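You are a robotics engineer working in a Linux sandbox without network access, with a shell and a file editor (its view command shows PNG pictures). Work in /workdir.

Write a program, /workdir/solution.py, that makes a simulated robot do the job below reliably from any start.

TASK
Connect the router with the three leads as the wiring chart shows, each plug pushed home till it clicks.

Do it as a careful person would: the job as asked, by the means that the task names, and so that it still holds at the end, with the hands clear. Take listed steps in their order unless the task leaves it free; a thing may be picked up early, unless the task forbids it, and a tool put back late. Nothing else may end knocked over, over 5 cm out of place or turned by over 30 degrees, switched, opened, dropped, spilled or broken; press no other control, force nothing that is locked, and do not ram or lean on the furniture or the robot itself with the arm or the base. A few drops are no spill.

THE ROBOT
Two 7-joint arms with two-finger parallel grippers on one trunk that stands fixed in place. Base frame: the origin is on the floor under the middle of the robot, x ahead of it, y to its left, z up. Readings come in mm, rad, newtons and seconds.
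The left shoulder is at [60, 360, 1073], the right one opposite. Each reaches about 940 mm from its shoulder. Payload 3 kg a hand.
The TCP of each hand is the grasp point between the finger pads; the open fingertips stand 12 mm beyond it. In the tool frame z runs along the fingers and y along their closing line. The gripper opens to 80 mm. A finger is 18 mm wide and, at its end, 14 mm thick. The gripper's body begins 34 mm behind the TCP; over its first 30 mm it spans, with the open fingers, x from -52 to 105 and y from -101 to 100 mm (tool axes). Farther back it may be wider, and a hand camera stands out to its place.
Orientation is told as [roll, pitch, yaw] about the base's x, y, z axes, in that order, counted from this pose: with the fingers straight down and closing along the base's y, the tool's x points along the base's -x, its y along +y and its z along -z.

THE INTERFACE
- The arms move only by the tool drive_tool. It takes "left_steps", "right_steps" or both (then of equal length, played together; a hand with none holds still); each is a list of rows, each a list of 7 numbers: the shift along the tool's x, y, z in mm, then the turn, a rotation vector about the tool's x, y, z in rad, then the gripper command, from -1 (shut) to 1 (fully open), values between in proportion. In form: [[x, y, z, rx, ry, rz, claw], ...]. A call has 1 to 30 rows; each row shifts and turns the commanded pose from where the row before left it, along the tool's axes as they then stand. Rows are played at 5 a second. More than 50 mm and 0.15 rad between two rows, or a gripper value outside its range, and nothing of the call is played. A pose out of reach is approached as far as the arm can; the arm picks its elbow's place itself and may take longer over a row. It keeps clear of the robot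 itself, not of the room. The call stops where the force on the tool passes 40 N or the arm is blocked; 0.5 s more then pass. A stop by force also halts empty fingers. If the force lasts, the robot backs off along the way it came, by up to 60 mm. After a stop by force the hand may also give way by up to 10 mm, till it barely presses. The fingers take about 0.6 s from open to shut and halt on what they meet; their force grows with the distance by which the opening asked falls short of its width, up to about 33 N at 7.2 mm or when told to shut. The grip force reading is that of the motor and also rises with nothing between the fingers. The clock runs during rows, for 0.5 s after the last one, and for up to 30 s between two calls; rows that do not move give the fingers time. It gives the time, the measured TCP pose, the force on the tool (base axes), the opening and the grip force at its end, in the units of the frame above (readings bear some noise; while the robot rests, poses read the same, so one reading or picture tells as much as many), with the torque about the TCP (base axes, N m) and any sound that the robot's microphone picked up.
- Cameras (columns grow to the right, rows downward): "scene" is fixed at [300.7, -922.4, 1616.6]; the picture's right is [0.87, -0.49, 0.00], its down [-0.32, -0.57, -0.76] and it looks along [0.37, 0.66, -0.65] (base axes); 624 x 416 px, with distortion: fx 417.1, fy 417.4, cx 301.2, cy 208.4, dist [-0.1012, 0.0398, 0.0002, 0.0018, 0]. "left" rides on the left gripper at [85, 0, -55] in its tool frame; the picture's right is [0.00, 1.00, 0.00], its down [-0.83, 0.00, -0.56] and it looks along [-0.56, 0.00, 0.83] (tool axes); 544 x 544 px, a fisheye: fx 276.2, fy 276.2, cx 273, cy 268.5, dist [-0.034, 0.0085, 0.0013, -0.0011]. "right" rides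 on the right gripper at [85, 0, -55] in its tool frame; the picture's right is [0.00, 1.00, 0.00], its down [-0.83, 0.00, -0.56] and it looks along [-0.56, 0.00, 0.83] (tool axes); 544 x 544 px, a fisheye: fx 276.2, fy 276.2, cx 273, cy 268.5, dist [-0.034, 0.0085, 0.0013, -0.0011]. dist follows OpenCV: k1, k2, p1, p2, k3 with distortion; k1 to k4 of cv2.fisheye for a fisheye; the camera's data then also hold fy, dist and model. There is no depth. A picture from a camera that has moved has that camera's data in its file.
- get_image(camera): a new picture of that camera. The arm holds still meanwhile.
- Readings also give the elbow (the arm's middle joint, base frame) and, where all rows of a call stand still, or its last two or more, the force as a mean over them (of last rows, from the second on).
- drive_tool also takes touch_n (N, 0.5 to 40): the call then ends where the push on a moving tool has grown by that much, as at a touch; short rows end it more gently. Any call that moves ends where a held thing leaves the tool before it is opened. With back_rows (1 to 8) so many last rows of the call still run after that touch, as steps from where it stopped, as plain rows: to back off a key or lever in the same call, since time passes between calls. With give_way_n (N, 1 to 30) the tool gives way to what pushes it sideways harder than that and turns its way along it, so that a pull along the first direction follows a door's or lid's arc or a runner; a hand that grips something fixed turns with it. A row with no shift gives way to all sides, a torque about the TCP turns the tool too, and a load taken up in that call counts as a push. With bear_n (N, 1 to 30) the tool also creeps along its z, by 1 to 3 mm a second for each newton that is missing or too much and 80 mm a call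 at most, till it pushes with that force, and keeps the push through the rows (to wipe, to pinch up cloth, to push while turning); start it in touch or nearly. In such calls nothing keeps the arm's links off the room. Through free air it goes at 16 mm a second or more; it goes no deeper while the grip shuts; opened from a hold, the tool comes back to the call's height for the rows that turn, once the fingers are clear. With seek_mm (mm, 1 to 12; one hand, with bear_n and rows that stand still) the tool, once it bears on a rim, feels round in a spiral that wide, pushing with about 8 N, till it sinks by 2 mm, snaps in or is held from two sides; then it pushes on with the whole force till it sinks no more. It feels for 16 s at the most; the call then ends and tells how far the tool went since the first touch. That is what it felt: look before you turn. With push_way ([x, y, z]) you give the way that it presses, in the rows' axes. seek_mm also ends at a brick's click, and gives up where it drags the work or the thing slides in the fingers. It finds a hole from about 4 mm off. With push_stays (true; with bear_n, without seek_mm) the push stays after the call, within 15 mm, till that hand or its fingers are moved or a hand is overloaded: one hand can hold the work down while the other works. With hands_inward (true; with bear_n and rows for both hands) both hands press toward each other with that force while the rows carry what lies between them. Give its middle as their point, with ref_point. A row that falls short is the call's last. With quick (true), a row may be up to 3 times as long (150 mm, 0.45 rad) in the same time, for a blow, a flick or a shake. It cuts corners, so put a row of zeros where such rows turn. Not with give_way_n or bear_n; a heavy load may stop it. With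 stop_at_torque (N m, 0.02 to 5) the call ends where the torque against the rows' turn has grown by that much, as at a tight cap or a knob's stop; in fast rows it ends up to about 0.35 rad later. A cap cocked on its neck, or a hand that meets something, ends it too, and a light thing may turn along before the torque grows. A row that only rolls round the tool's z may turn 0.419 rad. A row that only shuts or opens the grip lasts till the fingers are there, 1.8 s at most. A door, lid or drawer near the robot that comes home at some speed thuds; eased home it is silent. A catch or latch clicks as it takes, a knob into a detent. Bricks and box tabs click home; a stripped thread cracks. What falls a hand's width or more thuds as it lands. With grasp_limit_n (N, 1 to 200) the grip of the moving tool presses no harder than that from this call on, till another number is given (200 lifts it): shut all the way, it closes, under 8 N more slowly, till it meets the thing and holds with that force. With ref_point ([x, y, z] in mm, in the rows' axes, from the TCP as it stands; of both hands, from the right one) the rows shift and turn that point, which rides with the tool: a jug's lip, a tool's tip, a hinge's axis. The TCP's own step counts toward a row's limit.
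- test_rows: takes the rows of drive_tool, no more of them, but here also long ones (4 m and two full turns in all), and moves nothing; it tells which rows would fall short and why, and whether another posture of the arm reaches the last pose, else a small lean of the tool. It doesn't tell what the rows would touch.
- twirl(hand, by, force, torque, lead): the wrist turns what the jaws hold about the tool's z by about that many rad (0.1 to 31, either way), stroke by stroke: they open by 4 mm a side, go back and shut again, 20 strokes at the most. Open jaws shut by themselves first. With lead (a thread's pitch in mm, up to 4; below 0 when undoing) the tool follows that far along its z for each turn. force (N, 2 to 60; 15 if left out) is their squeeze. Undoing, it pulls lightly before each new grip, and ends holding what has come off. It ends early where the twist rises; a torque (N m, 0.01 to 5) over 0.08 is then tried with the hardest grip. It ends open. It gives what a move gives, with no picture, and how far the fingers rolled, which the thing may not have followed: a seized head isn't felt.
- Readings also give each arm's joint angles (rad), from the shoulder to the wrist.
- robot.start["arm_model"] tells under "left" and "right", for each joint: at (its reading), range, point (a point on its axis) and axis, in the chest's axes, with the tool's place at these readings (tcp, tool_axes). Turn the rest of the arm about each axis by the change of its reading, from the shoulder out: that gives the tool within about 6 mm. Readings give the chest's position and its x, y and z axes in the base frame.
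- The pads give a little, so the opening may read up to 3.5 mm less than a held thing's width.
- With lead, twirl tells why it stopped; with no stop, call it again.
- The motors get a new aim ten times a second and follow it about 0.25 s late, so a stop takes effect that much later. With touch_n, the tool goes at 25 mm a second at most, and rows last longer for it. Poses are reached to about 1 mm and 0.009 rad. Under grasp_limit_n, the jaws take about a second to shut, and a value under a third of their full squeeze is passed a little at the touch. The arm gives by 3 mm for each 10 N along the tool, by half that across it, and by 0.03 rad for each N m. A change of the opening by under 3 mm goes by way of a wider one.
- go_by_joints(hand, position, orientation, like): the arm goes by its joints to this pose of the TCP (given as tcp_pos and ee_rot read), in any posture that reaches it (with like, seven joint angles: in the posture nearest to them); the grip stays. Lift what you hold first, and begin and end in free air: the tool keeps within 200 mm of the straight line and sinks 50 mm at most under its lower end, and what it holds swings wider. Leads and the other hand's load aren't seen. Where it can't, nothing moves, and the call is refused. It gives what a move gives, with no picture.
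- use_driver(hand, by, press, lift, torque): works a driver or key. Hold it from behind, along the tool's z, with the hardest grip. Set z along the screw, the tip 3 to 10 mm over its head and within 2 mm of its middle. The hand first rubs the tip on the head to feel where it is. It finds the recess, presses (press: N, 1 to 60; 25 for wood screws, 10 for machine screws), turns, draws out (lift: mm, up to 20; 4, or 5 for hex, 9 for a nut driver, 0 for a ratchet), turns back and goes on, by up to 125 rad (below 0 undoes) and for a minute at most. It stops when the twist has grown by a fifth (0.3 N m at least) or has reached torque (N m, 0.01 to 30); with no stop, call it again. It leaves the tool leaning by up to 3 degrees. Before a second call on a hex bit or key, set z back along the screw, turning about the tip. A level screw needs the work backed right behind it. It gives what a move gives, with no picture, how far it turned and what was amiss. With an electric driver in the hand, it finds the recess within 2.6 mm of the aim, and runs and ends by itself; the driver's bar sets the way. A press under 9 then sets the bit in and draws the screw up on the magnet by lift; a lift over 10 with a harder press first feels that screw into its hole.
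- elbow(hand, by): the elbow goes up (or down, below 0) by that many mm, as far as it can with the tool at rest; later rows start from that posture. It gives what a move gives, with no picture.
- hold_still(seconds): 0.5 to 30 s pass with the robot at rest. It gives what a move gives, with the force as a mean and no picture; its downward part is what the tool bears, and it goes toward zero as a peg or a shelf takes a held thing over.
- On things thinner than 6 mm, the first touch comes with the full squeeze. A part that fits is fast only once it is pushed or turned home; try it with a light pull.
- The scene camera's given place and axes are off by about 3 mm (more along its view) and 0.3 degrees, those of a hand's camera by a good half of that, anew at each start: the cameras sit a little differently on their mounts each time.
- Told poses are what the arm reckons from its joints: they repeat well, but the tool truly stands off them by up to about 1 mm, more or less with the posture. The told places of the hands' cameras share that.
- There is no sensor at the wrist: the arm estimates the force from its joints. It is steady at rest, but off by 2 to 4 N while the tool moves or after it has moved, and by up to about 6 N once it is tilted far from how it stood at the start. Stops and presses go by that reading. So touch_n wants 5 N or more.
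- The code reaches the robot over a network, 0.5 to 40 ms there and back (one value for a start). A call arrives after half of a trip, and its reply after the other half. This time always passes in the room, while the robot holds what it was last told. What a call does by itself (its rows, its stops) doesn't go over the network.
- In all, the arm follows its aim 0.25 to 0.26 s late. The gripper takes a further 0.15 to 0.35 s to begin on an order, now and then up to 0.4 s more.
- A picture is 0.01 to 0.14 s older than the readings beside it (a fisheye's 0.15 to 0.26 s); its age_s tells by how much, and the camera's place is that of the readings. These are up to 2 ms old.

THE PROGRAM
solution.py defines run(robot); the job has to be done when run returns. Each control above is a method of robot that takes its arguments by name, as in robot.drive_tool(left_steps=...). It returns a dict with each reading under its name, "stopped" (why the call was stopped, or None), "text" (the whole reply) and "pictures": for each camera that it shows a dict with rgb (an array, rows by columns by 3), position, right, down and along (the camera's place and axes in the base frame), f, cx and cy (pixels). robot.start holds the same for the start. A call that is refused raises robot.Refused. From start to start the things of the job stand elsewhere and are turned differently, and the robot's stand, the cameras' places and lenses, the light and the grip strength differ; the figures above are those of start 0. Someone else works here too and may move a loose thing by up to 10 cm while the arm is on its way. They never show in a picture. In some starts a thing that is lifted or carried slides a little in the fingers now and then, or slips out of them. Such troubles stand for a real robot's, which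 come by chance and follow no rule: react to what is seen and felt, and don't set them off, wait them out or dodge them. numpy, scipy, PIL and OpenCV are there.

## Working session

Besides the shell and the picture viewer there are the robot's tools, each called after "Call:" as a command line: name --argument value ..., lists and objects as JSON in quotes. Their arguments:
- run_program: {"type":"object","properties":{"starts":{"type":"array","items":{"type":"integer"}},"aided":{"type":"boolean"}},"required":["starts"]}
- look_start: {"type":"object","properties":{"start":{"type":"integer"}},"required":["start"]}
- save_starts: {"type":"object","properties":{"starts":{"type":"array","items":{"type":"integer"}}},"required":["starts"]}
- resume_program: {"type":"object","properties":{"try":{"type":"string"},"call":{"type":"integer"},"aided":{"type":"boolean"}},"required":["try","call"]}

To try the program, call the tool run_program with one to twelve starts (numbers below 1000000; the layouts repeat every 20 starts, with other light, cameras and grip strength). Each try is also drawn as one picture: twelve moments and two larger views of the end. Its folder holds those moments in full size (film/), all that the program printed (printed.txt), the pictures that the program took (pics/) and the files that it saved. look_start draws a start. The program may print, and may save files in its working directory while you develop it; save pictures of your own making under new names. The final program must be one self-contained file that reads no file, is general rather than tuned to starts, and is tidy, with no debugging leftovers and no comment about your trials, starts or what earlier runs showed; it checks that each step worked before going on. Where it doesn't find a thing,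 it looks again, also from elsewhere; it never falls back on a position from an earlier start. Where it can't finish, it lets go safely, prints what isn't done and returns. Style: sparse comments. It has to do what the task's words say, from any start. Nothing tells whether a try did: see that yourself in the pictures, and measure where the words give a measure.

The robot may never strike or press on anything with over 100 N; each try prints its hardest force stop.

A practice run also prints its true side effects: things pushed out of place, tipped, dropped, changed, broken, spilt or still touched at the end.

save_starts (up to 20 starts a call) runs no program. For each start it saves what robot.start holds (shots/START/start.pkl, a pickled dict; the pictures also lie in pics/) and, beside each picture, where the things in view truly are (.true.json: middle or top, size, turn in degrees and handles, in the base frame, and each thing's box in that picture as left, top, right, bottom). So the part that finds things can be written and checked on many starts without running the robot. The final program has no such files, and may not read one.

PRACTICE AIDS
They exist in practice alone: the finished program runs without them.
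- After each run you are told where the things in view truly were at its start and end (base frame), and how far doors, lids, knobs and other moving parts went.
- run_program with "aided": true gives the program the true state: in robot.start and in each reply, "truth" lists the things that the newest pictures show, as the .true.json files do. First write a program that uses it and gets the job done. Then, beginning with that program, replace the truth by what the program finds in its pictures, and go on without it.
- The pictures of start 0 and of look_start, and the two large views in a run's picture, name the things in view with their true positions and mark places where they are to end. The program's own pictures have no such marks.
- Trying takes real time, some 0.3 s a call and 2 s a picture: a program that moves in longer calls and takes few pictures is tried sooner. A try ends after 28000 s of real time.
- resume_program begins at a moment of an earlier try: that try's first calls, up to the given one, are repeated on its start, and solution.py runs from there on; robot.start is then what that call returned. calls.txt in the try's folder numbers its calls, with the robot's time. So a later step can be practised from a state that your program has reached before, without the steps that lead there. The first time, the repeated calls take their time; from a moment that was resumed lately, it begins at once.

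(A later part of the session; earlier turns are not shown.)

```bash
cd /workdir && cat build.sh && wc -l src/*.py dbg.py && cat src/a_geo.py src/d_arms.py
```

```text
cd /workdir; cat src/*.py > solution.py; [ "$1" = final ] || cat dbg.py >> solution.py; python3 -c "import ast;ast.parse(open('solution.py').read())"; wc -l solution.py
  114 src/a_geo.py
   90 src/b_sock.py
  178 src/c_lead.py
   88 src/d_arms.py
  303 src/e_job.py
   31 dbg.py
  804 total
"""Plugs the three leads into the router and its devices, one hand to each end of a lead."""
from dataclasses import dataclass

import cv2
import numpy as np
from scipy import ndimage
from scipy.optimize import least_squares
from scipy.sparse import coo_matrix
from scipy.sparse.csgraph import dijkstra
from scipy.spatial.transform import Rotation

HANDS = ("left", "right")
SIDE = {"left": 1, "right": -1}
X, Y, Z = np.eye(3)
DOWN = np.diag([-1.0, 1.0, -1.0])

# Board frame, in mm: origin in the mouth of LAN 1, x away from the robot, y along the sockets, z up.
SOCKETS = {"modem LAN": 132.0, "WAN": 48.0, "LAN 1": 0.0, "LAN 2": -48.0, "POWER": -96.0,
           "media LAN": -180.0, "OUT": -272.0}
ROUND = ("POWER", "OUT")
CHART = {"blue": ("modem LAN", "WAN"), "yellow": ("LAN 1", "media LAN"), "black": ("POWER", "OUT")}
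TABLE = -46.0


def spin(vector):
    return Rotation.from_rotvec(vector).as_matrix()


def turn(axis, degrees):
    return spin(axis * np.radians(degrees))


def unit(vector):
    return vector / np.linalg.norm(vector, axis=-1, keepdims=True)


def grid(xs, ys, z):
    return np.stack(np.broadcast_arrays(xs[:, None], ys[None, :], float(z)), -1)


def blur(image, sigma):
    return cv2.GaussianBlur(image, (0, 0), sigma)


@dataclass
class Frame:
    """A place and three axes (columns)."""
    origin: np.ndarray
    axes: np.ndarray

    def __matmul__(self, other):
        if isinstance(other, Frame):
            return Frame(self @ other.origin, self.axes @ other.axes)
        return np.asarray(other, float) @ self.axes.T + self.origin

    def inverse(self):
        return Frame(-self.origin @ self.axes, self.axes.T)

    def shifted(self, by):
        return Frame(self.origin + by, self.axes)


def nudge(values):
    return Frame(np.array(values[:3], float), spin(values[3:6]))


def upright(x, y, z, yaw):
    return Frame(np.array([x, y, z], float), spin(Z * yaw))


class View:
    """A hand camera's picture; `camera` is its pose in the frame that the caller works in."""

    def __init__(self, hand, picture, tool, opening):
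        self.hand, self.rgb = hand, np.asarray(picture["rgb"], np.float32)
        axes = np.array([picture["right"], picture["down"], picture["along"]], float).T
        self.told = Frame(np.array(picture["position"], float), Rotation.from_matrix(axes).as_matrix())
        self.camera = self.told
        self.focal = np.array([picture["f"], picture["fy"]])
        self.centre = np.array([picture["cx"], picture["cy"]])
        self.lens = np.r_[picture["dist"][::-1], 1.0]
        rows, columns = np.indices(self.rgb.shape[:2])
        angle = np.hypot(columns - self.centre[0], rows - self.centre[1]) / self.focal[0]
        self.free = np.uint8((angle < 1.03) & (rows < self.project(tool @ [30, 0, -30])[1]))
        for side in (1, -1):
            finger = [[x, side * (opening / 2 + y), z] for x in (-11, 11) for y, z in
                      ((0.5, 14), (17, 14), (34, -15), (34, -34), (0.5, -34))]
            cv2.fillConvexPoly(self.free, cv2.convexHull(self.project(tool @ finger).astype(np.int32)), 0)
        self.free = np.pad(self.free[2:-2, 2:-2], 2)

    def project(self, points, camera=None):
        local = (camera or self.camera).inverse() @ points
        radius = np.hypot(local[..., :1], local[..., 1:2]) + 1e-9
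        angle = np.arctan2(radius, local[..., 2:])
        return self.centre + self.focal * local[..., :2] * angle * np.polyval(self.lens, angle ** 2) / radius

    def rays(self, pixels):
        flat = (pixels - self.centre) / self.focal
        angle = bent = np.linalg.norm(flat, axis=-1, keepdims=True) + 1e-9
        for _ in range(8):
            angle = bent / np.polyval(self.lens, angle ** 2)
        return np.concatenate([flat * np.sin(angle) / bent, np.cos(angle)], -1) @ self.camera.axes.T

    def sample(self, points, image=None):
        pixels = self.project(points).astype(np.float32)
        values = cv2.remap(self.rgb if image is None else image, pixels[..., 0], pixels[..., 1], cv2.INTER_LINEAR)
        return values, cv2.remap(self.free, pixels[..., 0], pixels[..., 1], cv2.INTER_NEAREST) > 0

    def grain(self, points):
        """About how many mm of a level surface a pixel covers."""
        offset = self.camera.origin - points
        return (offset ** 2).sum(-1) / np.maximum(np.abs(offset[..., 2]), 1) / self.focal[0]


class Trouble(Exception):
    """A step that did not work."""


def angle_between(first, second):
    return Rotation.from_matrix(first.axes.T @ second.axes).magnitude()


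class Arms:
    """The robot, with poses and views in the board frame once that is known."""

    def __init__(self, robot):
        self.robot, self.state = robot, dict(robot.start)
        self.board = upright(0, 0, 0, 0)
        self.mounts = {hand: upright(0, 0, 0, 0) for hand in HANDS}
        self.opening = {hand: 80.0 for hand in HANDS}
        self.wood, self.at_rest = {}, True

    def tool(self, hand):
        axes = Rotation.from_euler("xyz", self.state[hand + "_ee_rot"]).as_matrix() @ DOWN
        return self.board.inverse() @ Frame(np.array(self.state[hand + "_tcp_pos"], float), axes)

    def width(self, hand):
        return self.state[hand + "_grip_width"]

    def raw_view(self, hand, picture=None):
        if not self.at_rest:
            self.state.update(self.robot.hold_still(seconds=0.5))
            self.at_rest = True
        picture = picture or self.robot.get_image(camera=hand)["pictures"][hand]
        return View(hand, picture, self.board @ self.tool(hand), self.width(hand))

    def look(self, hand):
        view = self.raw_view(hand)
        view.camera = self.board.inverse() @ view.told @ self.mounts[hand]
        self.wood[hand] = add_colours(view, self.wood.get(hand))
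        return view

    def rows(self, legs, step=40.0, swing=0.14):
        """Rows that take the hands through the legs, each leg a dict of hand to pose."""
        at = {hand: self.tool(hand) for leg in legs for hand in leg}
        rows = {hand + "_steps": [] for hand in at}
        for leg in legs:
            goals = {hand: at[hand].inverse() @ leg.get(hand, at[hand]) for hand in at}
            turns = {hand: Rotation.from_matrix(goal.axes).as_rotvec() for hand, goal in goals.items()}
            count = int(max(max(np.linalg.norm(goals[hand].origin) / step, np.linalg.norm(turns[hand]) / swing)
                            for hand in at)) + 1
            for hand, goal in goals.items():
                for k in range(count):
                    row = np.r_[goal.origin @ spin(turns[hand] * k / count), turns[hand]] / count
                    rows[hand + "_steps"].append([*row.tolist(), self.opening[hand] / 40 - 1])
            at.update(leg)
        return rows

    def drive(self, **arguments):
        reply = self.robot.drive_tool(**arguments)
        self.state.update(reply)
        self.at_rest = False
        return reply

    def move(self, *legs, step=40.0, **options):
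        rows = self.rows(legs, step)
        for first in range(0, len(next(iter(rows.values()))), 30):
            stopped = self.drive(**{key: part[first:first + 30] for key, part in rows.items()}, **options)["stopped"]
            if stopped:
                raise Trouble(stopped)
        for hand, goal in legs[-1].items():
            if self.miss(hand, goal) > 12 or angle_between(self.tool(hand), goal) > 0.12:
                raise Trouble(f"the {hand} hand fell short")

    def miss(self, hand, goal):
        return np.linalg.norm(self.tool(hand).origin - goal.origin)

    def lower(self, hand, goal, slack=2.5):
        """Goes the last stretch gently; a touch before its end is trouble."""
        self.drive(**self.rows([{hand: goal}], step=12), touch_n=10)
        if self.miss(hand, goal) > slack:
            raise Trouble(f"the {hand} hand met something {self.miss(hand, goal):.0f} mm short")

    def grip(self, hand, opening):
        self.opening[hand] = opening
        self.drive(**{hand + "_steps": [[0, 0, 0, 0, 0, 0, opening / 40 - 1]] * 2})

    def reaches(self, *legs):
        rows = self.rows(legs, step=400, swing=1.0)
        return "fall short" not in self.robot.test_rows(**rows)["text"]
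```

```bash
cd /workdir && cat src/e_job.py
```

```text
def slanted(degrees):
    """Tool axes over a plug that points along x: fingers leaning towards the nose, camera over the nose."""
    return turn(Y, -degrees) @ np.diag([1.0, -1.0, -1.0])


def heading(pose):
    return np.arctan2(pose.axes[1, 0], pose.axes[0, 0])


def facing(x, y, z, yaw=0, pitch=0):
    return Frame(np.array([x, y, z], float), turn(Z, yaw) @ turn(Y, -pitch) @ DOWN)


# Tool poses in the plug's frame, and for the rake in the frame of the fingertips' near edge.
GRASP = Frame(np.array([-4.0, 0, 10.0]), slanted(42))
RAISED = Frame(np.array([-14.0, 0, 35.0]), slanted(5))
PINCH = Frame(np.array([0, 0, 12.4]), slanted(0))
RAKE = Frame(turn(Y, -20) @ DOWN @ [-9, 0, -11.8], turn(Y, -20) @ DOWN)
PLAY = 10.0
PALM = np.array([[x, y, z] for x in (-32, 32) for y in np.linspace(-104, 104, 27) for z in (-35, -60, -95)])
FINGER = np.array([[x, y, z] for x in np.linspace(-9, 9, 10) for y in np.linspace(0, 14, 8) for z in (11.8, 5, -3)])
SURVEY = {"left": facing(-110, 130, 130), "right": facing(-110, -250, 130)}
ASIDE = {"left": facing(-180, 400, 170), "right": facing(-180, -480, 170)}
CALIBRATION = (((-60, 20, 85), -50, 8), ((-90, 0, 100), 35, 25), ((-45, -60, 70), 0, 8))
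FRONT, LANE = -200.0, -168.0


def squared(hand, x, y):
    return upright(x, y, LYING, SIDE[hand] * np.pi / 2)


def footprint(plug, back=-24):
    return plug @ grid(np.arange(back, 28, 3.0), np.array([-7.0, 0, 7.0]), 0)


class Planner:
    """Works out where a hand has room at a lying lead, and how to make room."""

    def __init__(self, lead, filled):
        self.lead = lead
        self.arches = [(SOCKETS[second] - 40, SOCKETS[first] + 40) for first, second in CHART.values()
                       if filled & {first, second}]

    def room(self, tool, opening):
        """The least height of fingers and palm over what lies or stands under them."""
        finger = FINGER + Y * opening / 2
        points = tool @ np.r_[PALM, finger, finger * [1, -1, 1]]
        x, y, z = points.T
        row = (y > -322) & (y < 182)
        under = [self.lead.heights[cells(points)], 11 * (row & (x > -39.5)), 49 * (row & (x > -34))]
        under += [250 * ((x > -11) & (y > low) & (y < high)) for low, high in self.arches]
        return (z - TABLE - np.max(under, 0)).min()

    def fits(self, plug, hold):
        return self.room(plug @ hold, WIDTH[self.lead.colour] + PLAY) >= 0

    def cramped(self):
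        return [hand for hand, plug in self.lead.plugs.items() if not self.fits(plug, GRASP)]

    def rake_spot(self, edge, highest):
        lift = max(0, 0.5 - self.room(edge @ RAKE, 0))
        return edge.shifted(Z * lift) if edge.origin[2] + lift <= TABLE + highest else None

    def stroke(self, hand, lane=LANE):
        """Where the fingertips go down behind the plug or its cable, and how far they then draw it."""
        lead, plug = self.lead, self.lead.plugs[hand]
        yaw = heading(plug) % np.pi - np.pi / 2
        shifts = []
        for shift in np.arange(6, plug.origin[0] - FRONT + 1, 3.0):
            if shift > 8 and lead.heights[cells(footprint(plug, -30) - X * shift)].any():
                break
            if self.fits(squared(hand, plug.origin[0] - shift, plug.origin[1]), GRASP):
                shifts.append(shift)
        if not shifts or abs(yaw) > 0.7:
            return None
        wanted = max(plug.origin[0] - lane, shifts[0] + 6)
        way = min(shifts, key=lambda shift: abs(shift - wanted)) + 3
        for back in (14, 7, 0):
            behind = upright(*(plug @ (-X * back))[:2], TABLE + 3, yaw) @ upright(WIDTH[lead.colour] / 2 + 3, 0, 0, 0)
            if edge := self.rake_spot(behind, 8.5):
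                return edge, way
        path = lead.path[::SIDE[hand]]
        for k in range(45, len(path) // 2, 3):
            if edge := self.rake_spot(upright(path[k - 16:k + 16, 0].max() + 6, path[k, 1], TABLE + 2, 0), 2.5):
                return edge, min(way, 35.0)
        return None

    def place(self, hand):
        """The nearest place with room for the grasp to which the plug can be lifted."""
        plug, other = self.lead.plugs[hand], self.lead.plugs[HANDS[hand == "left"]].origin
        if not self.fits(plug, PINCH):
            return None
        places = [squared(hand, x, y) for x in np.arange(FRONT, -144, 4)
                  for y in plug.origin[1] + np.arange(-80, 81, 8) if y < TOP_Y[1] - 25]
        span = np.clip(np.linalg.norm(plug.origin - other), 350, 378)
        for place in sorted(places, key=lambda place: np.linalg.norm(place.origin - plug.origin) +
                            2 * abs(np.linalg.norm(place.origin - other) - span)):
            if not self.lead.heights[cells(footprint(place))].any() and all(
                    self.fits(place.shifted(X * dx) @ upright(0, 0, 0, yaw), GRASP)
                    for dx, yaw in ((0, 0), (-4, 0), (4, 0), (0, 0.25), (0, -0.25))):
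                return place
        return None


class Job:
    def __init__(self, robot):
        self.arms = Arms(robot)
        self.holes, self.held, self.filled = {}, {}, set()

    def locate_sockets(self):
        arms = self.arms
        views = [arms.raw_view(hand, arms.robot.start["pictures"][hand]) for hand in HANDS]
        for shift in (0, 130, -130, None):
            rough, score = spot_router(views)
            if score > 0.7:
                arms.board, views = rough, []
                for (x, y, z), yaw, pitch in CALIBRATION:
                    arms.move({hand: facing(x, -50 + SIDE[hand] * (180 + y), z, SIDE[hand] * yaw, pitch)
                               for hand in HANDS})
                    views += [arms.raw_view(hand) for hand in HANDS]
                arms.move(SURVEY)
                views += [arms.raw_view(hand) for hand in HANDS]
                fit = fit_board(views, rough)
                if fit:
                    arms.board, arms.mounts, self.holes = fit
                    return
            if shift is not None:
                arms.board = upright(0, 0, 0, 0)
                arms.move({hand: facing(650, shift + SIDE[hand] * 170, 1080) for hand in HANDS})
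                views = [arms.raw_view(hand) for hand in HANDS]
        raise Trouble("the sockets were not found")

    def survey(self, colours):
        arms = self.arms
        arms.opening = {hand: 80.0 for hand in HANDS}
        arms.move(SURVEY)
        views = [arms.look(hand) for hand in HANDS]
        maps = colour_maps(views)
        leads = [find_lead(views, maps, colour) for colour in colours]
        return sorted((lead for lead in leads if lead), key=lambda lead: (lead.covered, lead.path[:, 0].mean()))

    def look_again(self, hand, colour, plug, within):
        """The plug's pose from a close look."""
        view = self.arms.look(hand)
        pose, misfit = fit_plug([view], colour, plug)
        if misfit > 0.1:
            guesses = plug_candidates(colour_maps([view])[colour])
            guess = min(guesses, key=lambda guess: np.linalg.norm(guess.origin - plug.origin), default=plug)
            pose, misfit = fit_plug([view], colour, guess)
        log("look", hand, pose.origin, np.degrees(heading(pose)), misfit, "moved", pose.origin - plug.origin)
        if misfit > 0.1 or np.linalg.norm(pose.origin - plug.origin) > within:
            raise Trouble(f"the {colour} plug is no longer where it was")
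        return pose

    def rake(self, lead, strokes):
        arms = self.arms
        for hand in strokes:
            arms.opening[hand] = 0.0
        arms.move({hand: (strokes[hand][0] @ RAKE).shifted(Z * 45) if hand in strokes else ASIDE[hand]
                   for hand in HANDS})
        for hand, (edge, _) in strokes.items():
            plug = self.look_again(hand, lead.colour, lead.plugs[hand], 6)
            arms.lower(hand, (edge @ RAKE).shifted(plug.origin - lead.plugs[hand].origin))
        ends = {hand: upright(*(edge.origin - X * way), 0) @ RAKE for hand, (edge, way) in strokes.items()}
        arms.move(ends, step=15)
        back = {hand: end.shifted([6, 0, 2]) for hand, end in ends.items()}
        arms.move(back, {hand: pose.shifted(Z * 60) for hand, pose in back.items()})

    def shift_plug(self, lead, hand, place):
        arms, colour = self.arms, lead.colour
        arms.opening[hand] = WIDTH[colour] + PLAY
        arms.move({**ASIDE, hand: (lead.plugs[hand] @ PINCH).shifted(Z * 45)})
        pinch = self.look_again(hand, colour, lead.plugs[hand], 6) @ PINCH
        arms.lower(hand, pinch)
        self.close_on(hand, colour)
        goal = place @ PINCH
        arms.move({hand: pinch.shifted(Z * 18)}, {hand: goal.shifted(Z * 18)}, {hand: goal.shifted(Z)}, step=20)
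        self.release(hand)

    def close_on(self, hand, colour):
        self.arms.grip(hand, 0.0)
        if abs(self.arms.width(hand) - WIDTH[colour] + 0.7) > 1.2:
            self.release(hand)
            raise Trouble(f"the {hand} hand did not get the {colour} plug squarely")

    def release(self, hand):
        arms = self.arms
        arms.grip(hand, 26.0)
        self.held.pop(hand, None)
        arms.move({hand: arms.tool(hand) @ upright(0, 0, -60, 0)})

    def make_room(self, lead, others):
        """Moves a plug or two so that the lead comes nearer to being graspable; False if nothing helps."""
        planner = Planner(lead, self.filled)
        cramped = planner.cramped()
        places = {hand: place for hand in cramped if (place := planner.place(hand))}
        strokes = {hand: stroke for hand in cramped if (stroke := planner.stroke(hand))
                   and not (hand in places and lead.plugs[hand].origin[0] < -140)}
        log("cramped", cramped, {hand: (edge.origin, way) for hand, (edge, way) in strokes.items()},
            {hand: place.origin for hand, place in places.items()})
        if len(strokes) == 2 and strokes["left"][0].origin[1] - strokes["right"][0].origin[1] < 280:
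            del strokes[min(strokes, key=lambda hand: strokes[hand][1])]
        if strokes:
            self.rake(lead, strokes)
            return True
        for hand, place in places.items():
            self.shift_plug(lead, hand, place)
            return True
        for hand in cramped:
            for other in others:
                if FRONT + 20 < other.plugs[hand].origin[0] < lead.plugs[hand].origin[0]:
                    if stroke := Planner(other, self.filled).stroke(hand, FRONT):
                        log("clearing", other.colour, hand)
                        self.rake(other, {hand: stroke})
                        return True
        return False

    def pick_up(self, lead):
        arms, colour = self.arms, lead.colour
        for hand, within in (("left", 6), ("right", 60)):
            plug = lead.plugs[hand]
            arms.opening[hand] = WIDTH[colour] + PLAY
            waiting = {"right": (lead.plugs["right"] @ RAISED).shifted(Z * 50)}
            arms.move({**waiting, hand: (plug @ GRASP).shifted(Z * 35)})
            seen = self.look_again(hand, colour, plug, within)
            if np.linalg.norm(seen.origin - plug.origin) > 4 and not Planner(lead, self.filled).fits(seen, GRASP):
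                raise Trouble(f"no room to grasp the {colour} lead")
            arms.move({hand: (seen @ GRASP).shifted(Z * 18)})
            arms.lower(hand, seen @ GRASP)
            self.close_on(hand, colour)
            self.held[hand] = seen.inverse() @ arms.tool(hand)
            arms.move({hand: (seen @ GRASP).shifted(Z * 10)}, {hand: seen @ RAISED}, step=20)
            self.check_hold(hand, colour)

    def check_hold(self, hand, colour):
        arms = self.arms
        expected = arms.tool(hand) @ self.held[hand].inverse()
        pose, misfit = fit_plug([arms.look(hand)], colour, expected, free=(0, 1, 2, 4))
        off = expected.inverse() @ pose
        log("hold", hand, arms.width(hand), off.origin, np.degrees(Rotation.from_matrix(off.axes).as_rotvec()), misfit)

    def seated(self, name):
        return Frame(self.holes[name] + Z * HALF_BODY, np.array([-Z, -Y, -X]).T)

    def insert(self, hand, colour, name):
        arms = self.arms
        home = self.seated(name) @ self.held[hand]
        arms.move({hand: home.shifted(Z * 28)})
        self.check_hold(hand, colour)
        arms.move({hand: home.shifted(Z * (NOSE[colour] + 5))})
        way = (-Z @ arms.tool(hand).axes).tolist()
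        reply = arms.drive(**{hand + "_steps": [[0, 0, 0, 0, 0, 0, -1]] * 3}, bear_n=20, seek_mm=6, push_way=way)
        off = arms.tool(hand).origin - home.origin
        log("insert", hand, name, off, reply.get("heard"))
        if off[2] > 3:
            raise Trouble(f"the {colour} plug did not go into {name}")
        self.filled.add(name)
        self.release(hand)

    def connect(self, lead):
        arms, colour = self.arms, lead.colour
        first, second = CHART[colour]
        self.pick_up(lead)
        waiting = upright(-163, SOCKETS[first] - 258, 34, np.radians(-114)) @ Frame(np.zeros(3), slanted(-5))
        arms.move({"left": (self.seated(first) @ GRASP).shifted([-70, 0, 42]), "right": waiting})
        self.insert("left", colour, first)
        arms.move({"left": facing(-180, SOCKETS[second] + 380, 170, pitch=20)})
        arms.move({"right": (self.seated(second) @ GRASP).shifted([-70, 0, 42])})
        self.insert("right", colour, second)
        arms.move({"right": facing(-150, SOCKETS[second] - 120, 130, pitch=20)})

    def run(self):
        self.locate_sockets()
        log("board", self.arms.board.origin, fit_board.debug[:2])
        for _ in range(20):
            todo = [colour for colour, names in CHART.items() if not self.filled.issuperset(names)]
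            if not todo:
                break
            leads = self.survey(todo)
            log("leads", [(lead.colour, lead.covered, [p.origin[:2] for p in lead.plugs.values()]) for lead in leads])
            if not leads:
                print("no leads")
                return
            lead = leads[0]
            try:
                if not Planner(lead, self.filled).cramped():
                    self.connect(lead)
                elif not self.make_room(lead, leads[1:]):
                    raise Trouble("no room at all")
            except Trouble as trouble:
                print("trouble:", trouble)
                if self.held or "no room at all" in str(trouble):
                    for hand in HANDS:
                        self.arms.look(hand)
                    return
                self.arms.move({hand: self.arms.tool(hand).shifted(Z * 60) for hand in HANDS})
        self.arms.move(SURVEY)
        for hand in HANDS:
            self.arms.look(hand)


def run(robot):
    Job(robot).run()
```

```bash
cd /workdir && cat src/c_lead.py; cat dbg.py; cat lg.sh; cat h.py
```

```text
def box(x0, x1, half_y, half_z, bevel=0.0):
    return np.array([[x - np.sign(x) * bevel * i, y * (half_y - bevel * j), z * (half_z - bevel * k)]
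                     for x in (x0, x1) for y in (-1, 1) for z in (-1, 1) for i, j, k in 1 - np.eye(3)])


def cone(x0, radius0, x1, radius1):
    ring = np.array([[np.cos(a), np.sin(a)] for a in np.arange(8) * np.pi / 4])
    return np.r_[np.c_[[x0] * 8, ring * radius0], np.c_[[x1] * 8, ring * radius1]]


# Plug frame: origin in the middle of the body, x towards the nose, z up while it lies.
WIDTH = {"blue": 15.0, "yellow": 15.0, "black": 13.0}
NOSE = {"blue": 13.0, "yellow": 13.0, "black": 10.0}
HALF_BODY, LYING = 14.0, TABLE + 6.5
RELIEF = cone(-HALF_BODY, 4.4, -24, 3.0)
MAP_X, MAP_Y = np.arange(-240, -36, 1.0), np.arange(-540, 230, 1.0)
TOP_X, TOP_Y = (-216, -38), (-540, 208)


def ramp(values, low, high):
    return np.clip((values - low) / (high - low), 0, 1)


def disc(size):
    return cv2.getStructuringElement(cv2.MORPH_ELLIPSE, (size, size))


def add_colours(view, wood):
    """Gives the view a 0..1 map for each lead's colour, judged against the wood; returns the wood's colour."""
    top, shown = view.sample(grid(np.arange(-205, -50, 3.0), np.arange(-420, 195, 3.0), TABLE))
    if shown.mean() > 0.15 and view.camera.origin[2] > 40:
        wood = np.median(top[shown], 0)
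    ratio = (view.rgb + 8) / (wood + 8)
    tone = np.log(ratio)
    cold = tone[..., 2] - tone[..., 0]
    green = tone[..., 1] - (tone[..., 0] + tone[..., 2]) / 2
    plain = np.float32((np.abs(cold) < 0.15) & (np.abs(green) < 0.07) & (view.free > 0))
    ratio /= ((blur(plain * ratio[..., 1], 16) + 0.01) / (blur(plain, 16) + 0.01))[..., None]
    blue = ramp(cold, 0.55, 1.0)
    black = ramp(1.7 * ratio[..., 0] - 0.7 * ratio[..., 2], 0.72, 0.36) * ramp(ratio[..., 1], 0.85, 0.65)
    black *= 1 - cv2.dilate(ramp(cold, 0.7, 1.0), np.ones((3, 3)))
    view.colours = {"blue": blue, "yellow": ramp(green - cold / 2, 0.2, 0.7), "black": black}
    return wood


def outside(pixels, corners):
    """Signed distance of the pixels from the outline round the corners."""
    hull = corners[cv2.convexHull(corners.astype(np.float32), returnPoints=False)[:, 0]]
    edges = np.roll(hull, -1, 0) - hull
    normals = unit(edges[:, ::-1] * [1, -1] + 1e-12)
    return (pixels @ normals.T - (hull * normals).sum(1)).max(1)


def fit_plug(views, colour, guess, free=(0, 1, 5)):
    """Fits the plug's outline to the views in the chosen degrees of freedom; returns its pose and the misfit."""
    body = box(-HALF_BODY, HALF_BODY, WIDTH[colour] / 2 - 0.2, 6.3, bevel=1.2)
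    weight = np.array([1, 1, 1, 0.05, 0.05, 0.05])[list(free)]

    def moved(values):
        full = np.zeros(6)
        full[list(free)] = values * weight
        return guess @ nudge(full)

    def errors(values):
        pose, misses = moved(values), [values * 0.05]
        for view, pixels, seen in patches:
            gap = np.minimum(*(outside(pixels, view.project(pose @ part)) for part in (body, RELIEF)))
            misses.append(0.5 - 0.5 * np.tanh(gap / softness) - seen)
        return np.concatenate(misses)

    for margin, softness in ((6, 3.0), (3.5, 1.2)):
        patches = []
        for view in views:
            area = np.zeros_like(view.free)
            zone = view.project(guess @ box(-22, HALF_BODY + margin, 7 + margin, 6.5))
            cv2.fillConvexPoly(area, cv2.convexHull(np.clip(zone, -999, 999).astype(np.int32)), 1)
            rows, columns = np.nonzero(area & view.free)
            if len(rows) > max(0.4 * area.sum(), 60):
                patches.append((view, np.c_[columns, rows].astype(float), view.colours[colour][rows, columns]))
        if not patches:
            return guess, 1.0
        fit = least_squares(errors, np.zeros(len(free)), diff_step=None, max_nfev=15, ftol=1e-3)
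        guess = moved(fit.x)
    return guess, float(np.mean(np.abs(fit.fun) > 0.5))


def plug_candidates(seen):
    """Plug-like spots of a colour map, best first."""
    offsets = grid(np.arange(-34, 35.0), np.arange(-34, 35.0), 0)
    angles = np.radians(np.arange(0, 360, 10))
    scores = []
    for angle in angles:
        x, y, _ = np.moveaxis(offsets @ spin(Z * angle), -1, 0)
        y = np.abs(y)
        parts = (((np.abs(x) < 12) & (y < 5.5), 1.0), ((-30 < x) & (x < -18) & (y < 2), 0.25),
                 ((-30 < x) & (x < 20) & (11 < y) & (y < 15), -0.7), ((19 < x) & (x < 30) & (y < 7), -0.4),
                 ((-28 < x) & (x < -20) & (6 < y) & (y < 10), -0.3))
        scores.append(cv2.filter2D(seen, -1, np.float32(sum(w * part / part.sum() for part, w in parts))))
    best, which = np.max(scores, 0), np.argmax(scores, 0)
    peaks = np.argwhere((best == cv2.dilate(best, np.ones((31, 31)))) & (best > 0.65))
    peaks = sorted(peaks, key=lambda peak: -best[tuple(peak)])[:5]
    return [upright(MAP_X[i], MAP_Y[j], LYING, angles[which[i, j]]) for i, j in peaks]


def cells(points):
    return tuple(np.clip(np.rint(points[..., k] - axis[0]), 0, len(axis) - 1).astype(int)
                 for k, axis in enumerate((MAP_X, MAP_Y)))


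def trace(seen, first, second):
    """The cheapest way through a colour map from one plug to the other."""
    cost = 1 + 12 * (1 - blur(seen, 1.0)) ** 2
    index = np.arange(cost.size).reshape(cost.shape)
    links = ((index[1:], index[:-1], 1), (index[:, 1:], index[:, :-1], 1),
             (index[1:, 1:], index[:-1, :-1], 1.41), (index[1:, :-1], index[:-1, 1:], 1.41))
    a, b = (np.concatenate([link[k].ravel() for link in links]) for k in (0, 1))
    lengths = np.concatenate([np.full(link[0].size, link[2]) for link in links])
    graph = coo_matrix((lengths * (cost.flat[a] + cost.flat[b]), (a, b)), (cost.size, cost.size))
    start, way = index[cells(second.origin)], [index[cells(first.origin)]]
    before = dijkstra(graph.tocsr(), directed=False, indices=start, return_predecessors=True)[1]
    while way[-1] != start:
        way.append(before[way[-1]])
    i, j = np.unravel_index(way, cost.shape)
    return np.c_[MAP_X[i], MAP_Y[j], np.full(len(i), TABLE)]


@dataclass
class Lead:
    colour: str
    plugs: dict
    path: np.ndarray
    covered: bool
    heights: np.ndarray


def colour_maps(views):
    points = grid(MAP_X, MAP_Y, TABLE + 5)
    maps, total = {colour: 0 for colour in CHART}, 1e-12
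    for view in views:
        weight = view.sample(points)[1] / view.grain(points) ** 6
        total = total + weight
        for colour in CHART:
            maps[colour] = maps[colour] + weight * view.sample(points, view.colours[colour])[0]
    maps = {colour: np.float32(seen / total) for colour, seen in maps.items()}
    maps["black"] *= (points[..., 0] > TOP_X[0] - 4) & (points[..., 1] < TOP_Y[1])
    return maps


def nearest_view(views, pose):
    return [min(views, key=lambda view: view.grain(pose.origin))]


def find_lead(views, maps, colour):
    """The lead of that colour if it lies on the table with both plugs in sight, else None."""
    fits = [fit_plug(nearest_view(views, guess), colour, guess) for guess in plug_candidates(maps[colour])]
    ends = [pose for pose, misfit in fits if misfit < 0.12]
    find_lead.debug = fits
    if len(ends) < 2:
        return None
    ends = sorted(ends[:2], key=lambda pose: -pose.origin[1])
    path = trace(maps[colour], *ends)
    own = maps[colour][cells(path)]
    if np.mean(own > 0.3) < 0.75:
        return None
    other = np.max([maps[name] for name in CHART if name != colour], 0)
    off_path = np.ones(other.shape, bool)
    off_path[cells(path)] = False
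    gap = ndimage.distance_transform_edt(off_path)
    foreign = np.uint8((other > 0.5) & (gap > 4) | (maps[colour] > 0.5) & (gap > 13))
    foreign[MAP_X < TOP_X[0] + 2] = 0
    for end in ends:
        foreign[cells(end @ grid(np.arange(-14, 31, 0.5), np.arange(-8, 8.1, 0.5), 0))] = 0
    heights = np.max([height * cv2.dilate(cv2.erode(foreign, disc(size)), disc(size + 4))
                      for size, height in ((3, 6.0), (9, 13.5), (21, 18.0))], 0)
    covered = np.sum((other[cells(path)] > 0.4) & (own < 0.4)) > 1
    return Lead(colour, dict(zip(HANDS, ends)), path, covered, heights)




np.set_printoptions(precision=1, suppress=True, linewidth=250)
_LOG = {'n': 0, 't': 0, 'p': 0}
def log(*a):
    with open('log.txt', 'a') as f:
        print('%3d %5.1f p%d' % (_LOG['n'], _LOG['t'], _LOG['p']), *[round(float(x), 3) if isinstance(x, (float, np.floating)) else x for x in a], file=f)
class _Spy:
    def __init__(s, r): s._r = r; s.start = r.start; s.Refused = r.Refused
    def __getattr__(s, k):
        fn = getattr(s._r, k)
        def call(**kw):
            rep = fn(**kw); _LOG['n'] += 1; _LOG['t'] = rep.get('time', _LOG['t'])
            if k == 'get_image': _LOG['p'] += 1
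            if k == 'test_rows': log('   .test', rep['text'][:150])
            elif k != 'get_image':
                hs = [h for h in HANDS if h + '_steps' in kw or kw.get('hand') == h]
                log('   .' + k[:5], {a: b for a, b in kw.items() if 'steps' not in a and a != 'push_way'} or '', *[f"{h[0]} {rep[h+'_tcp_pos']} w{rep[h+'_grip_width']} F{rep[h+'_ft_force']}" for h in hs], 'STOP ' + str(rep['stopped']) if rep['stopped'] else '', 'HEARD ' + str(rep['heard']) if rep.get('heard') else '')
            t = rep.get('truth')
            if t and k == 'get_image':
                t = t['things'] if isinstance(t, dict) else t
                log('   .truth', kw['camera'], ' '.join(f"{x['name'][:3]}{[int(c) for c in x['centre']]}y{x['yaw']:.0f}t{x['tilt']}" for x in sorted(t, key=lambda x: x['name']) if 'plug' in x['name'] or 'remote' in x['name']))
            return rep
        return call
_print = print
def print(*a, **k):
    _print(*a, **k)
    if 'file' not in k: log('PRINT', *a)
_run = run
def run(robot):
    _run(_Spy(robot))
# usage: lg.sh rundir [from] [to] [all]
awk -v a=${2:-0} -v b=${3:-9999} '$1>=a && $1<=b' runs/$1/log.txt | { [ -n "$4" ] && cat || grep -v '   \.' ; } | sed 's/array//g; s/np.float64//g; s/  */ /g; s/; the commanded pose is now the measured one//' | cut -c1-${W:-230}
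import json,glob,cv2,numpy as np,pickle,time,sys
src=''.join(open(f).read() for f in sorted(glob.glob('/workdir/src/*.py')))
exec(compile(src,'solution','exec'))
from tools import mont
np.set_printoptions(precision=1,suppress=True,linewidth=200)
SH={**{s:(0,0) for s in(0,1,2,4,6,8,12)},**{s:(0,50) for s in(3,10,11,13,14,16,19)},**{s:(0,100) for s in(5,15,18)},17:(0,150),7:(-50,-50),9:(-50,-50)}
def TO(s): return np.array([783+SH[s%20][0],38+SH[s%20][1],846.])
def lp(f):
    p=json.load(open(f[:-4]+'.json')); p['rgb']=cv2.imread(f)[:,:,::-1].copy(); return p
CAMF=Frame(np.array([85,0,-55.]),Rotation.from_matrix(np.array([[0,1,0],[-.827,0,-.562],[-.562,0,.827]]).T).as_matrix())
def mkview(h,p,op=80):
    c=Frame(np.array(p['position'],float),Rotation.from_matrix(np.array([p['right'],p['down'],p['along']]).T).as_matrix())
    return View(h,p,c@CAMF.inverse(),op)
def lv(f,op=80): return mkview('left' if 'left' in f else 'right',lp(f),op)
def runviews(d): return [lv(f) for f in sorted(glob.glob(d+'/pics/*.png')) if 'scene' not in f]
```

```bash
cd /workdir && cat src/b_sock.py; cat kin.py; ls; ls runs
```

```text
def hole_shape(x, y, name):
    return np.hypot(x, y) < 3.5 if name in ROUND else (np.abs(x) < 4.75) & (np.abs(y) < 6.75)


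def spot_router(views):
    """Rough board frame from the router's four light socket plates, and how well they match."""
    fine = grid(np.arange(-17.75, 22, 0.5), np.arange(-119.75, 72, 0.5), 0)
    pattern = np.zeros(fine.shape[:2], np.float32)
    for name in ("WAN", "LAN 1", "LAN 2", "POWER"):
        x, y = fine[..., 0], fine[..., 1] - SOCKETS[name]
        pattern[(np.abs(x) < 13.5) & (np.abs(y) < 16.5) & ~hole_shape(x, y, name)] = 1
    pattern = blur(cv2.resize(pattern, None, fx=0.25, fy=0.25, interpolation=cv2.INTER_AREA), 0.8)
    xs, ys = np.arange(500, 1100, 2.0), np.arange(-600, 600, 2.0)

    def match(height, yaw):
        frame, total = upright(0, 0, height, np.radians(yaw)), 0
        for view in views:
            grey = view.sample(frame @ grid(xs, ys, 0))[0].mean(-1)
            grey[::2, ::2] += 8
            score = cv2.matchTemplate(grey, pattern, cv2.TM_CCOEFF_NORMED)
            total = total + cv2.dilate(np.clip(score, 0, 1) ** 3, np.ones((3, 3)))
        i, j = np.unravel_index(np.argmax(total), total.shape)
        return total[i, j] / len(views), height, yaw, frame @ upright(xs[i] + 17, ys[j] + 119, 0, 0)

    def best(trials):
        return max((match(*trial) for trial in trials), key=lambda found: found[0])

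    _, height, yaw, _ = best((h, a) for h in range(740, 961, 20) for a in (-8, 0, 8))
    score, _, _, frame = best((height + h, yaw + a) for h in (-12, -6, 0, 6, 12) for a in (-3, 0, 3))
    return frame, score ** (1 / 3)


def find_hole(view, socket, name, reach):
    """Pixel of the dark hole near the socket's frame, or None."""
    if view.grain(socket.origin) > 2.0:
        return None
    step, half_x, half_y = 0.5, 9, 11
    xs, ys = (np.arange(-half - reach, half + reach + 0.1, step) for half in (half_x, half_y))
    patch, shown = view.sample(socket @ grid(xs, ys, 0))
    if not shown[len(xs) // 2 - 16:len(xs) // 2 + 17, len(ys) // 2].all():
        return None
    plate = grid(np.arange(-half_x, half_x + 0.1, step), np.arange(-half_y, half_y + 0.1, step), 0)
    pattern = blur(np.float32(~hole_shape(plate[..., 0], plate[..., 1], name)), 2.5)
    score = cv2.matchTemplate(np.log(patch.mean(-1) + 20), pattern, cv2.TM_CCOEFF_NORMED)
    i, j = np.unravel_index(np.argmax(score), score.shape)
    if score[i, j] < 0.85 or not (0 < i < len(score) - 1 and 0 < j < score.shape[1] - 1):
        return None
    peak = [k + 0.5 * (a - c) / (a - 2 * b + c) for k, (a, b, c) in
            ((i, score[i - 1:i + 2, j]), (j, score[i, j - 1:j + 2]))]
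    return view.project(socket @ [peak[0] * step - reach, peak[1] * step - reach, 0])


def fit_board(views, rough):
    """Board frame, socket places and both cameras' mounting errors, fitted together to the holes."""
    names = list(SOCKETS)
    nominal = np.array([[0, SOCKETS[name], 0] for name in names], float)
    spread = np.r_[[50, 50, 50, 0.5], [2.0, 2.0, 2.0, 0.004, 0.004, 0.004] * 2, [0.4] * 2 * len(names)]

    def unpack(values):
        mounts = {hand: nudge(values[4 + 6 * k:10 + 6 * k]) for k, hand in enumerate(HANDS)}
        return rough @ upright(*values[:4]), mounts, nominal + np.pad(values[16:].reshape(-1, 2), ((0, 0), (0, 1)))

    def errors(values):
        board, mounts, holes = unpack(values)
        misses = [(view.project(board @ holes[seen], view.told @ mounts[view.hand]) - pixels).ravel() / 0.4
                  for view, seen, pixels in sightings]
        return np.concatenate(misses + [values / spread])

    values = np.zeros(len(spread))
    for reach in (14, 5):
        board, mounts, holes = unpack(values)
        sightings = []
        for view in views:
            view.camera = view.told @ mounts[view.hand]
            found = {k: find_hole(view, board @ upright(*holes[k], 0), name, reach) for k, name in enumerate(names)}
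            seen = [k for k, pixel in found.items() if pixel is not None]
            if seen:
                sightings.append((view, seen, np.array([found[k] for k in seen])))
        counts = np.bincount([k for _, seen, _ in sightings for k in seen], minlength=len(names))
        if counts.min() < 2:
            return None
        fit = least_squares(errors, values, x_scale=spread, loss="soft_l1", f_scale=2.0)
        values = fit.x
    if np.median(np.abs(fit.fun[:-len(spread)])) > 2:
        return None
    board, mounts, holes = unpack(values)
    fit_board.debug = (fit.fun[:-len(spread)].std() * 0.4, counts, values)
    return board, mounts, dict(zip(names, holes))


import numpy as np, pickle
from scipy.spatial.transform import Rotation as Rot
from lib0 import *
class Arm:
    def __init__(s, start, h):
        m=start['arm_model'][h]; C=np.array(start['chest axes']).T; c=np.array(start['chest position'])
        s.at=np.array(m['at']); s.lo,s.hi=np.array(m['range']).T
        s.pt=np.array(m['point'])@C.T+c; s.ax=np.array(m['axis'])@C.T; s.ax/=np.linalg.norm(s.ax,axis=1)[:,None]
        s.tcp=C@np.array(m['tcp'])+c; s.R=C@np.array(m['tool_axes']).T
    def fk(s,q):
        R=np.eye(3); t=np.zeros(3); P=[];A=[]
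        for i in range(7):
            P.append(R@s.pt[i]+t); A.append(R@s.ax[i])
            a=s.ax[i]; d=q[i]-s.at[i]; K=np.array([[0,-a[2],a[1]],[a[2],0,-a[0]],[-a[1],a[0],0]])
            Q=np.eye(3)+np.sin(d)*K+(1-np.cos(d))*K@K
            t=t+R@(s.pt[i]-Q@s.pt[i]); R=R@Q
        return R@s.tcp+t,R@s.R,np.array(P),np.array(A)
    def ik(s,p,R,q,n=60):
        q=np.array(q,float)
        for _ in range(n):
            x,Q,P,A=s.fk(q)
            e=np.r_[(p-x)/300,Rot.from_matrix(R@Q.T).as_rotvec()]
            if np.abs(e).max()<1e-3: return q
            J=np.r_[np.cross(A,x-P).T/300,A.T]
            dq=J.T@np.linalg.solve(J@J.T+1e-3*np.eye(6),e)
            q=np.clip(q+dq*min(1,0.4/np.abs(dq).max()),s.lo,s.hi)
        return None
build.sh
dbg.py
h.py
kin.py
lg.sh
lib0.py
pics
runs
shots
solution.py
src
start0
t1.py
t10.py
t11.py
t12.py
t13.py
t2.py
t3.py
t4.py
t5.py
t6.py
t7.py
t8.py
t9.py
tools.py
v
002_start0
003_start0
004_start0
005_start0
006_start0
007_start1
007_start10
007_start11
007_start17
007_start4
007_start9
008_start7
009_start0
009_start1
009_start7
010_start21
010_start22
010_start23
010_start24
010_start25
010_start26
010_start28
010_start29
010_start30
010_start31
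010_start32
010_start33
```

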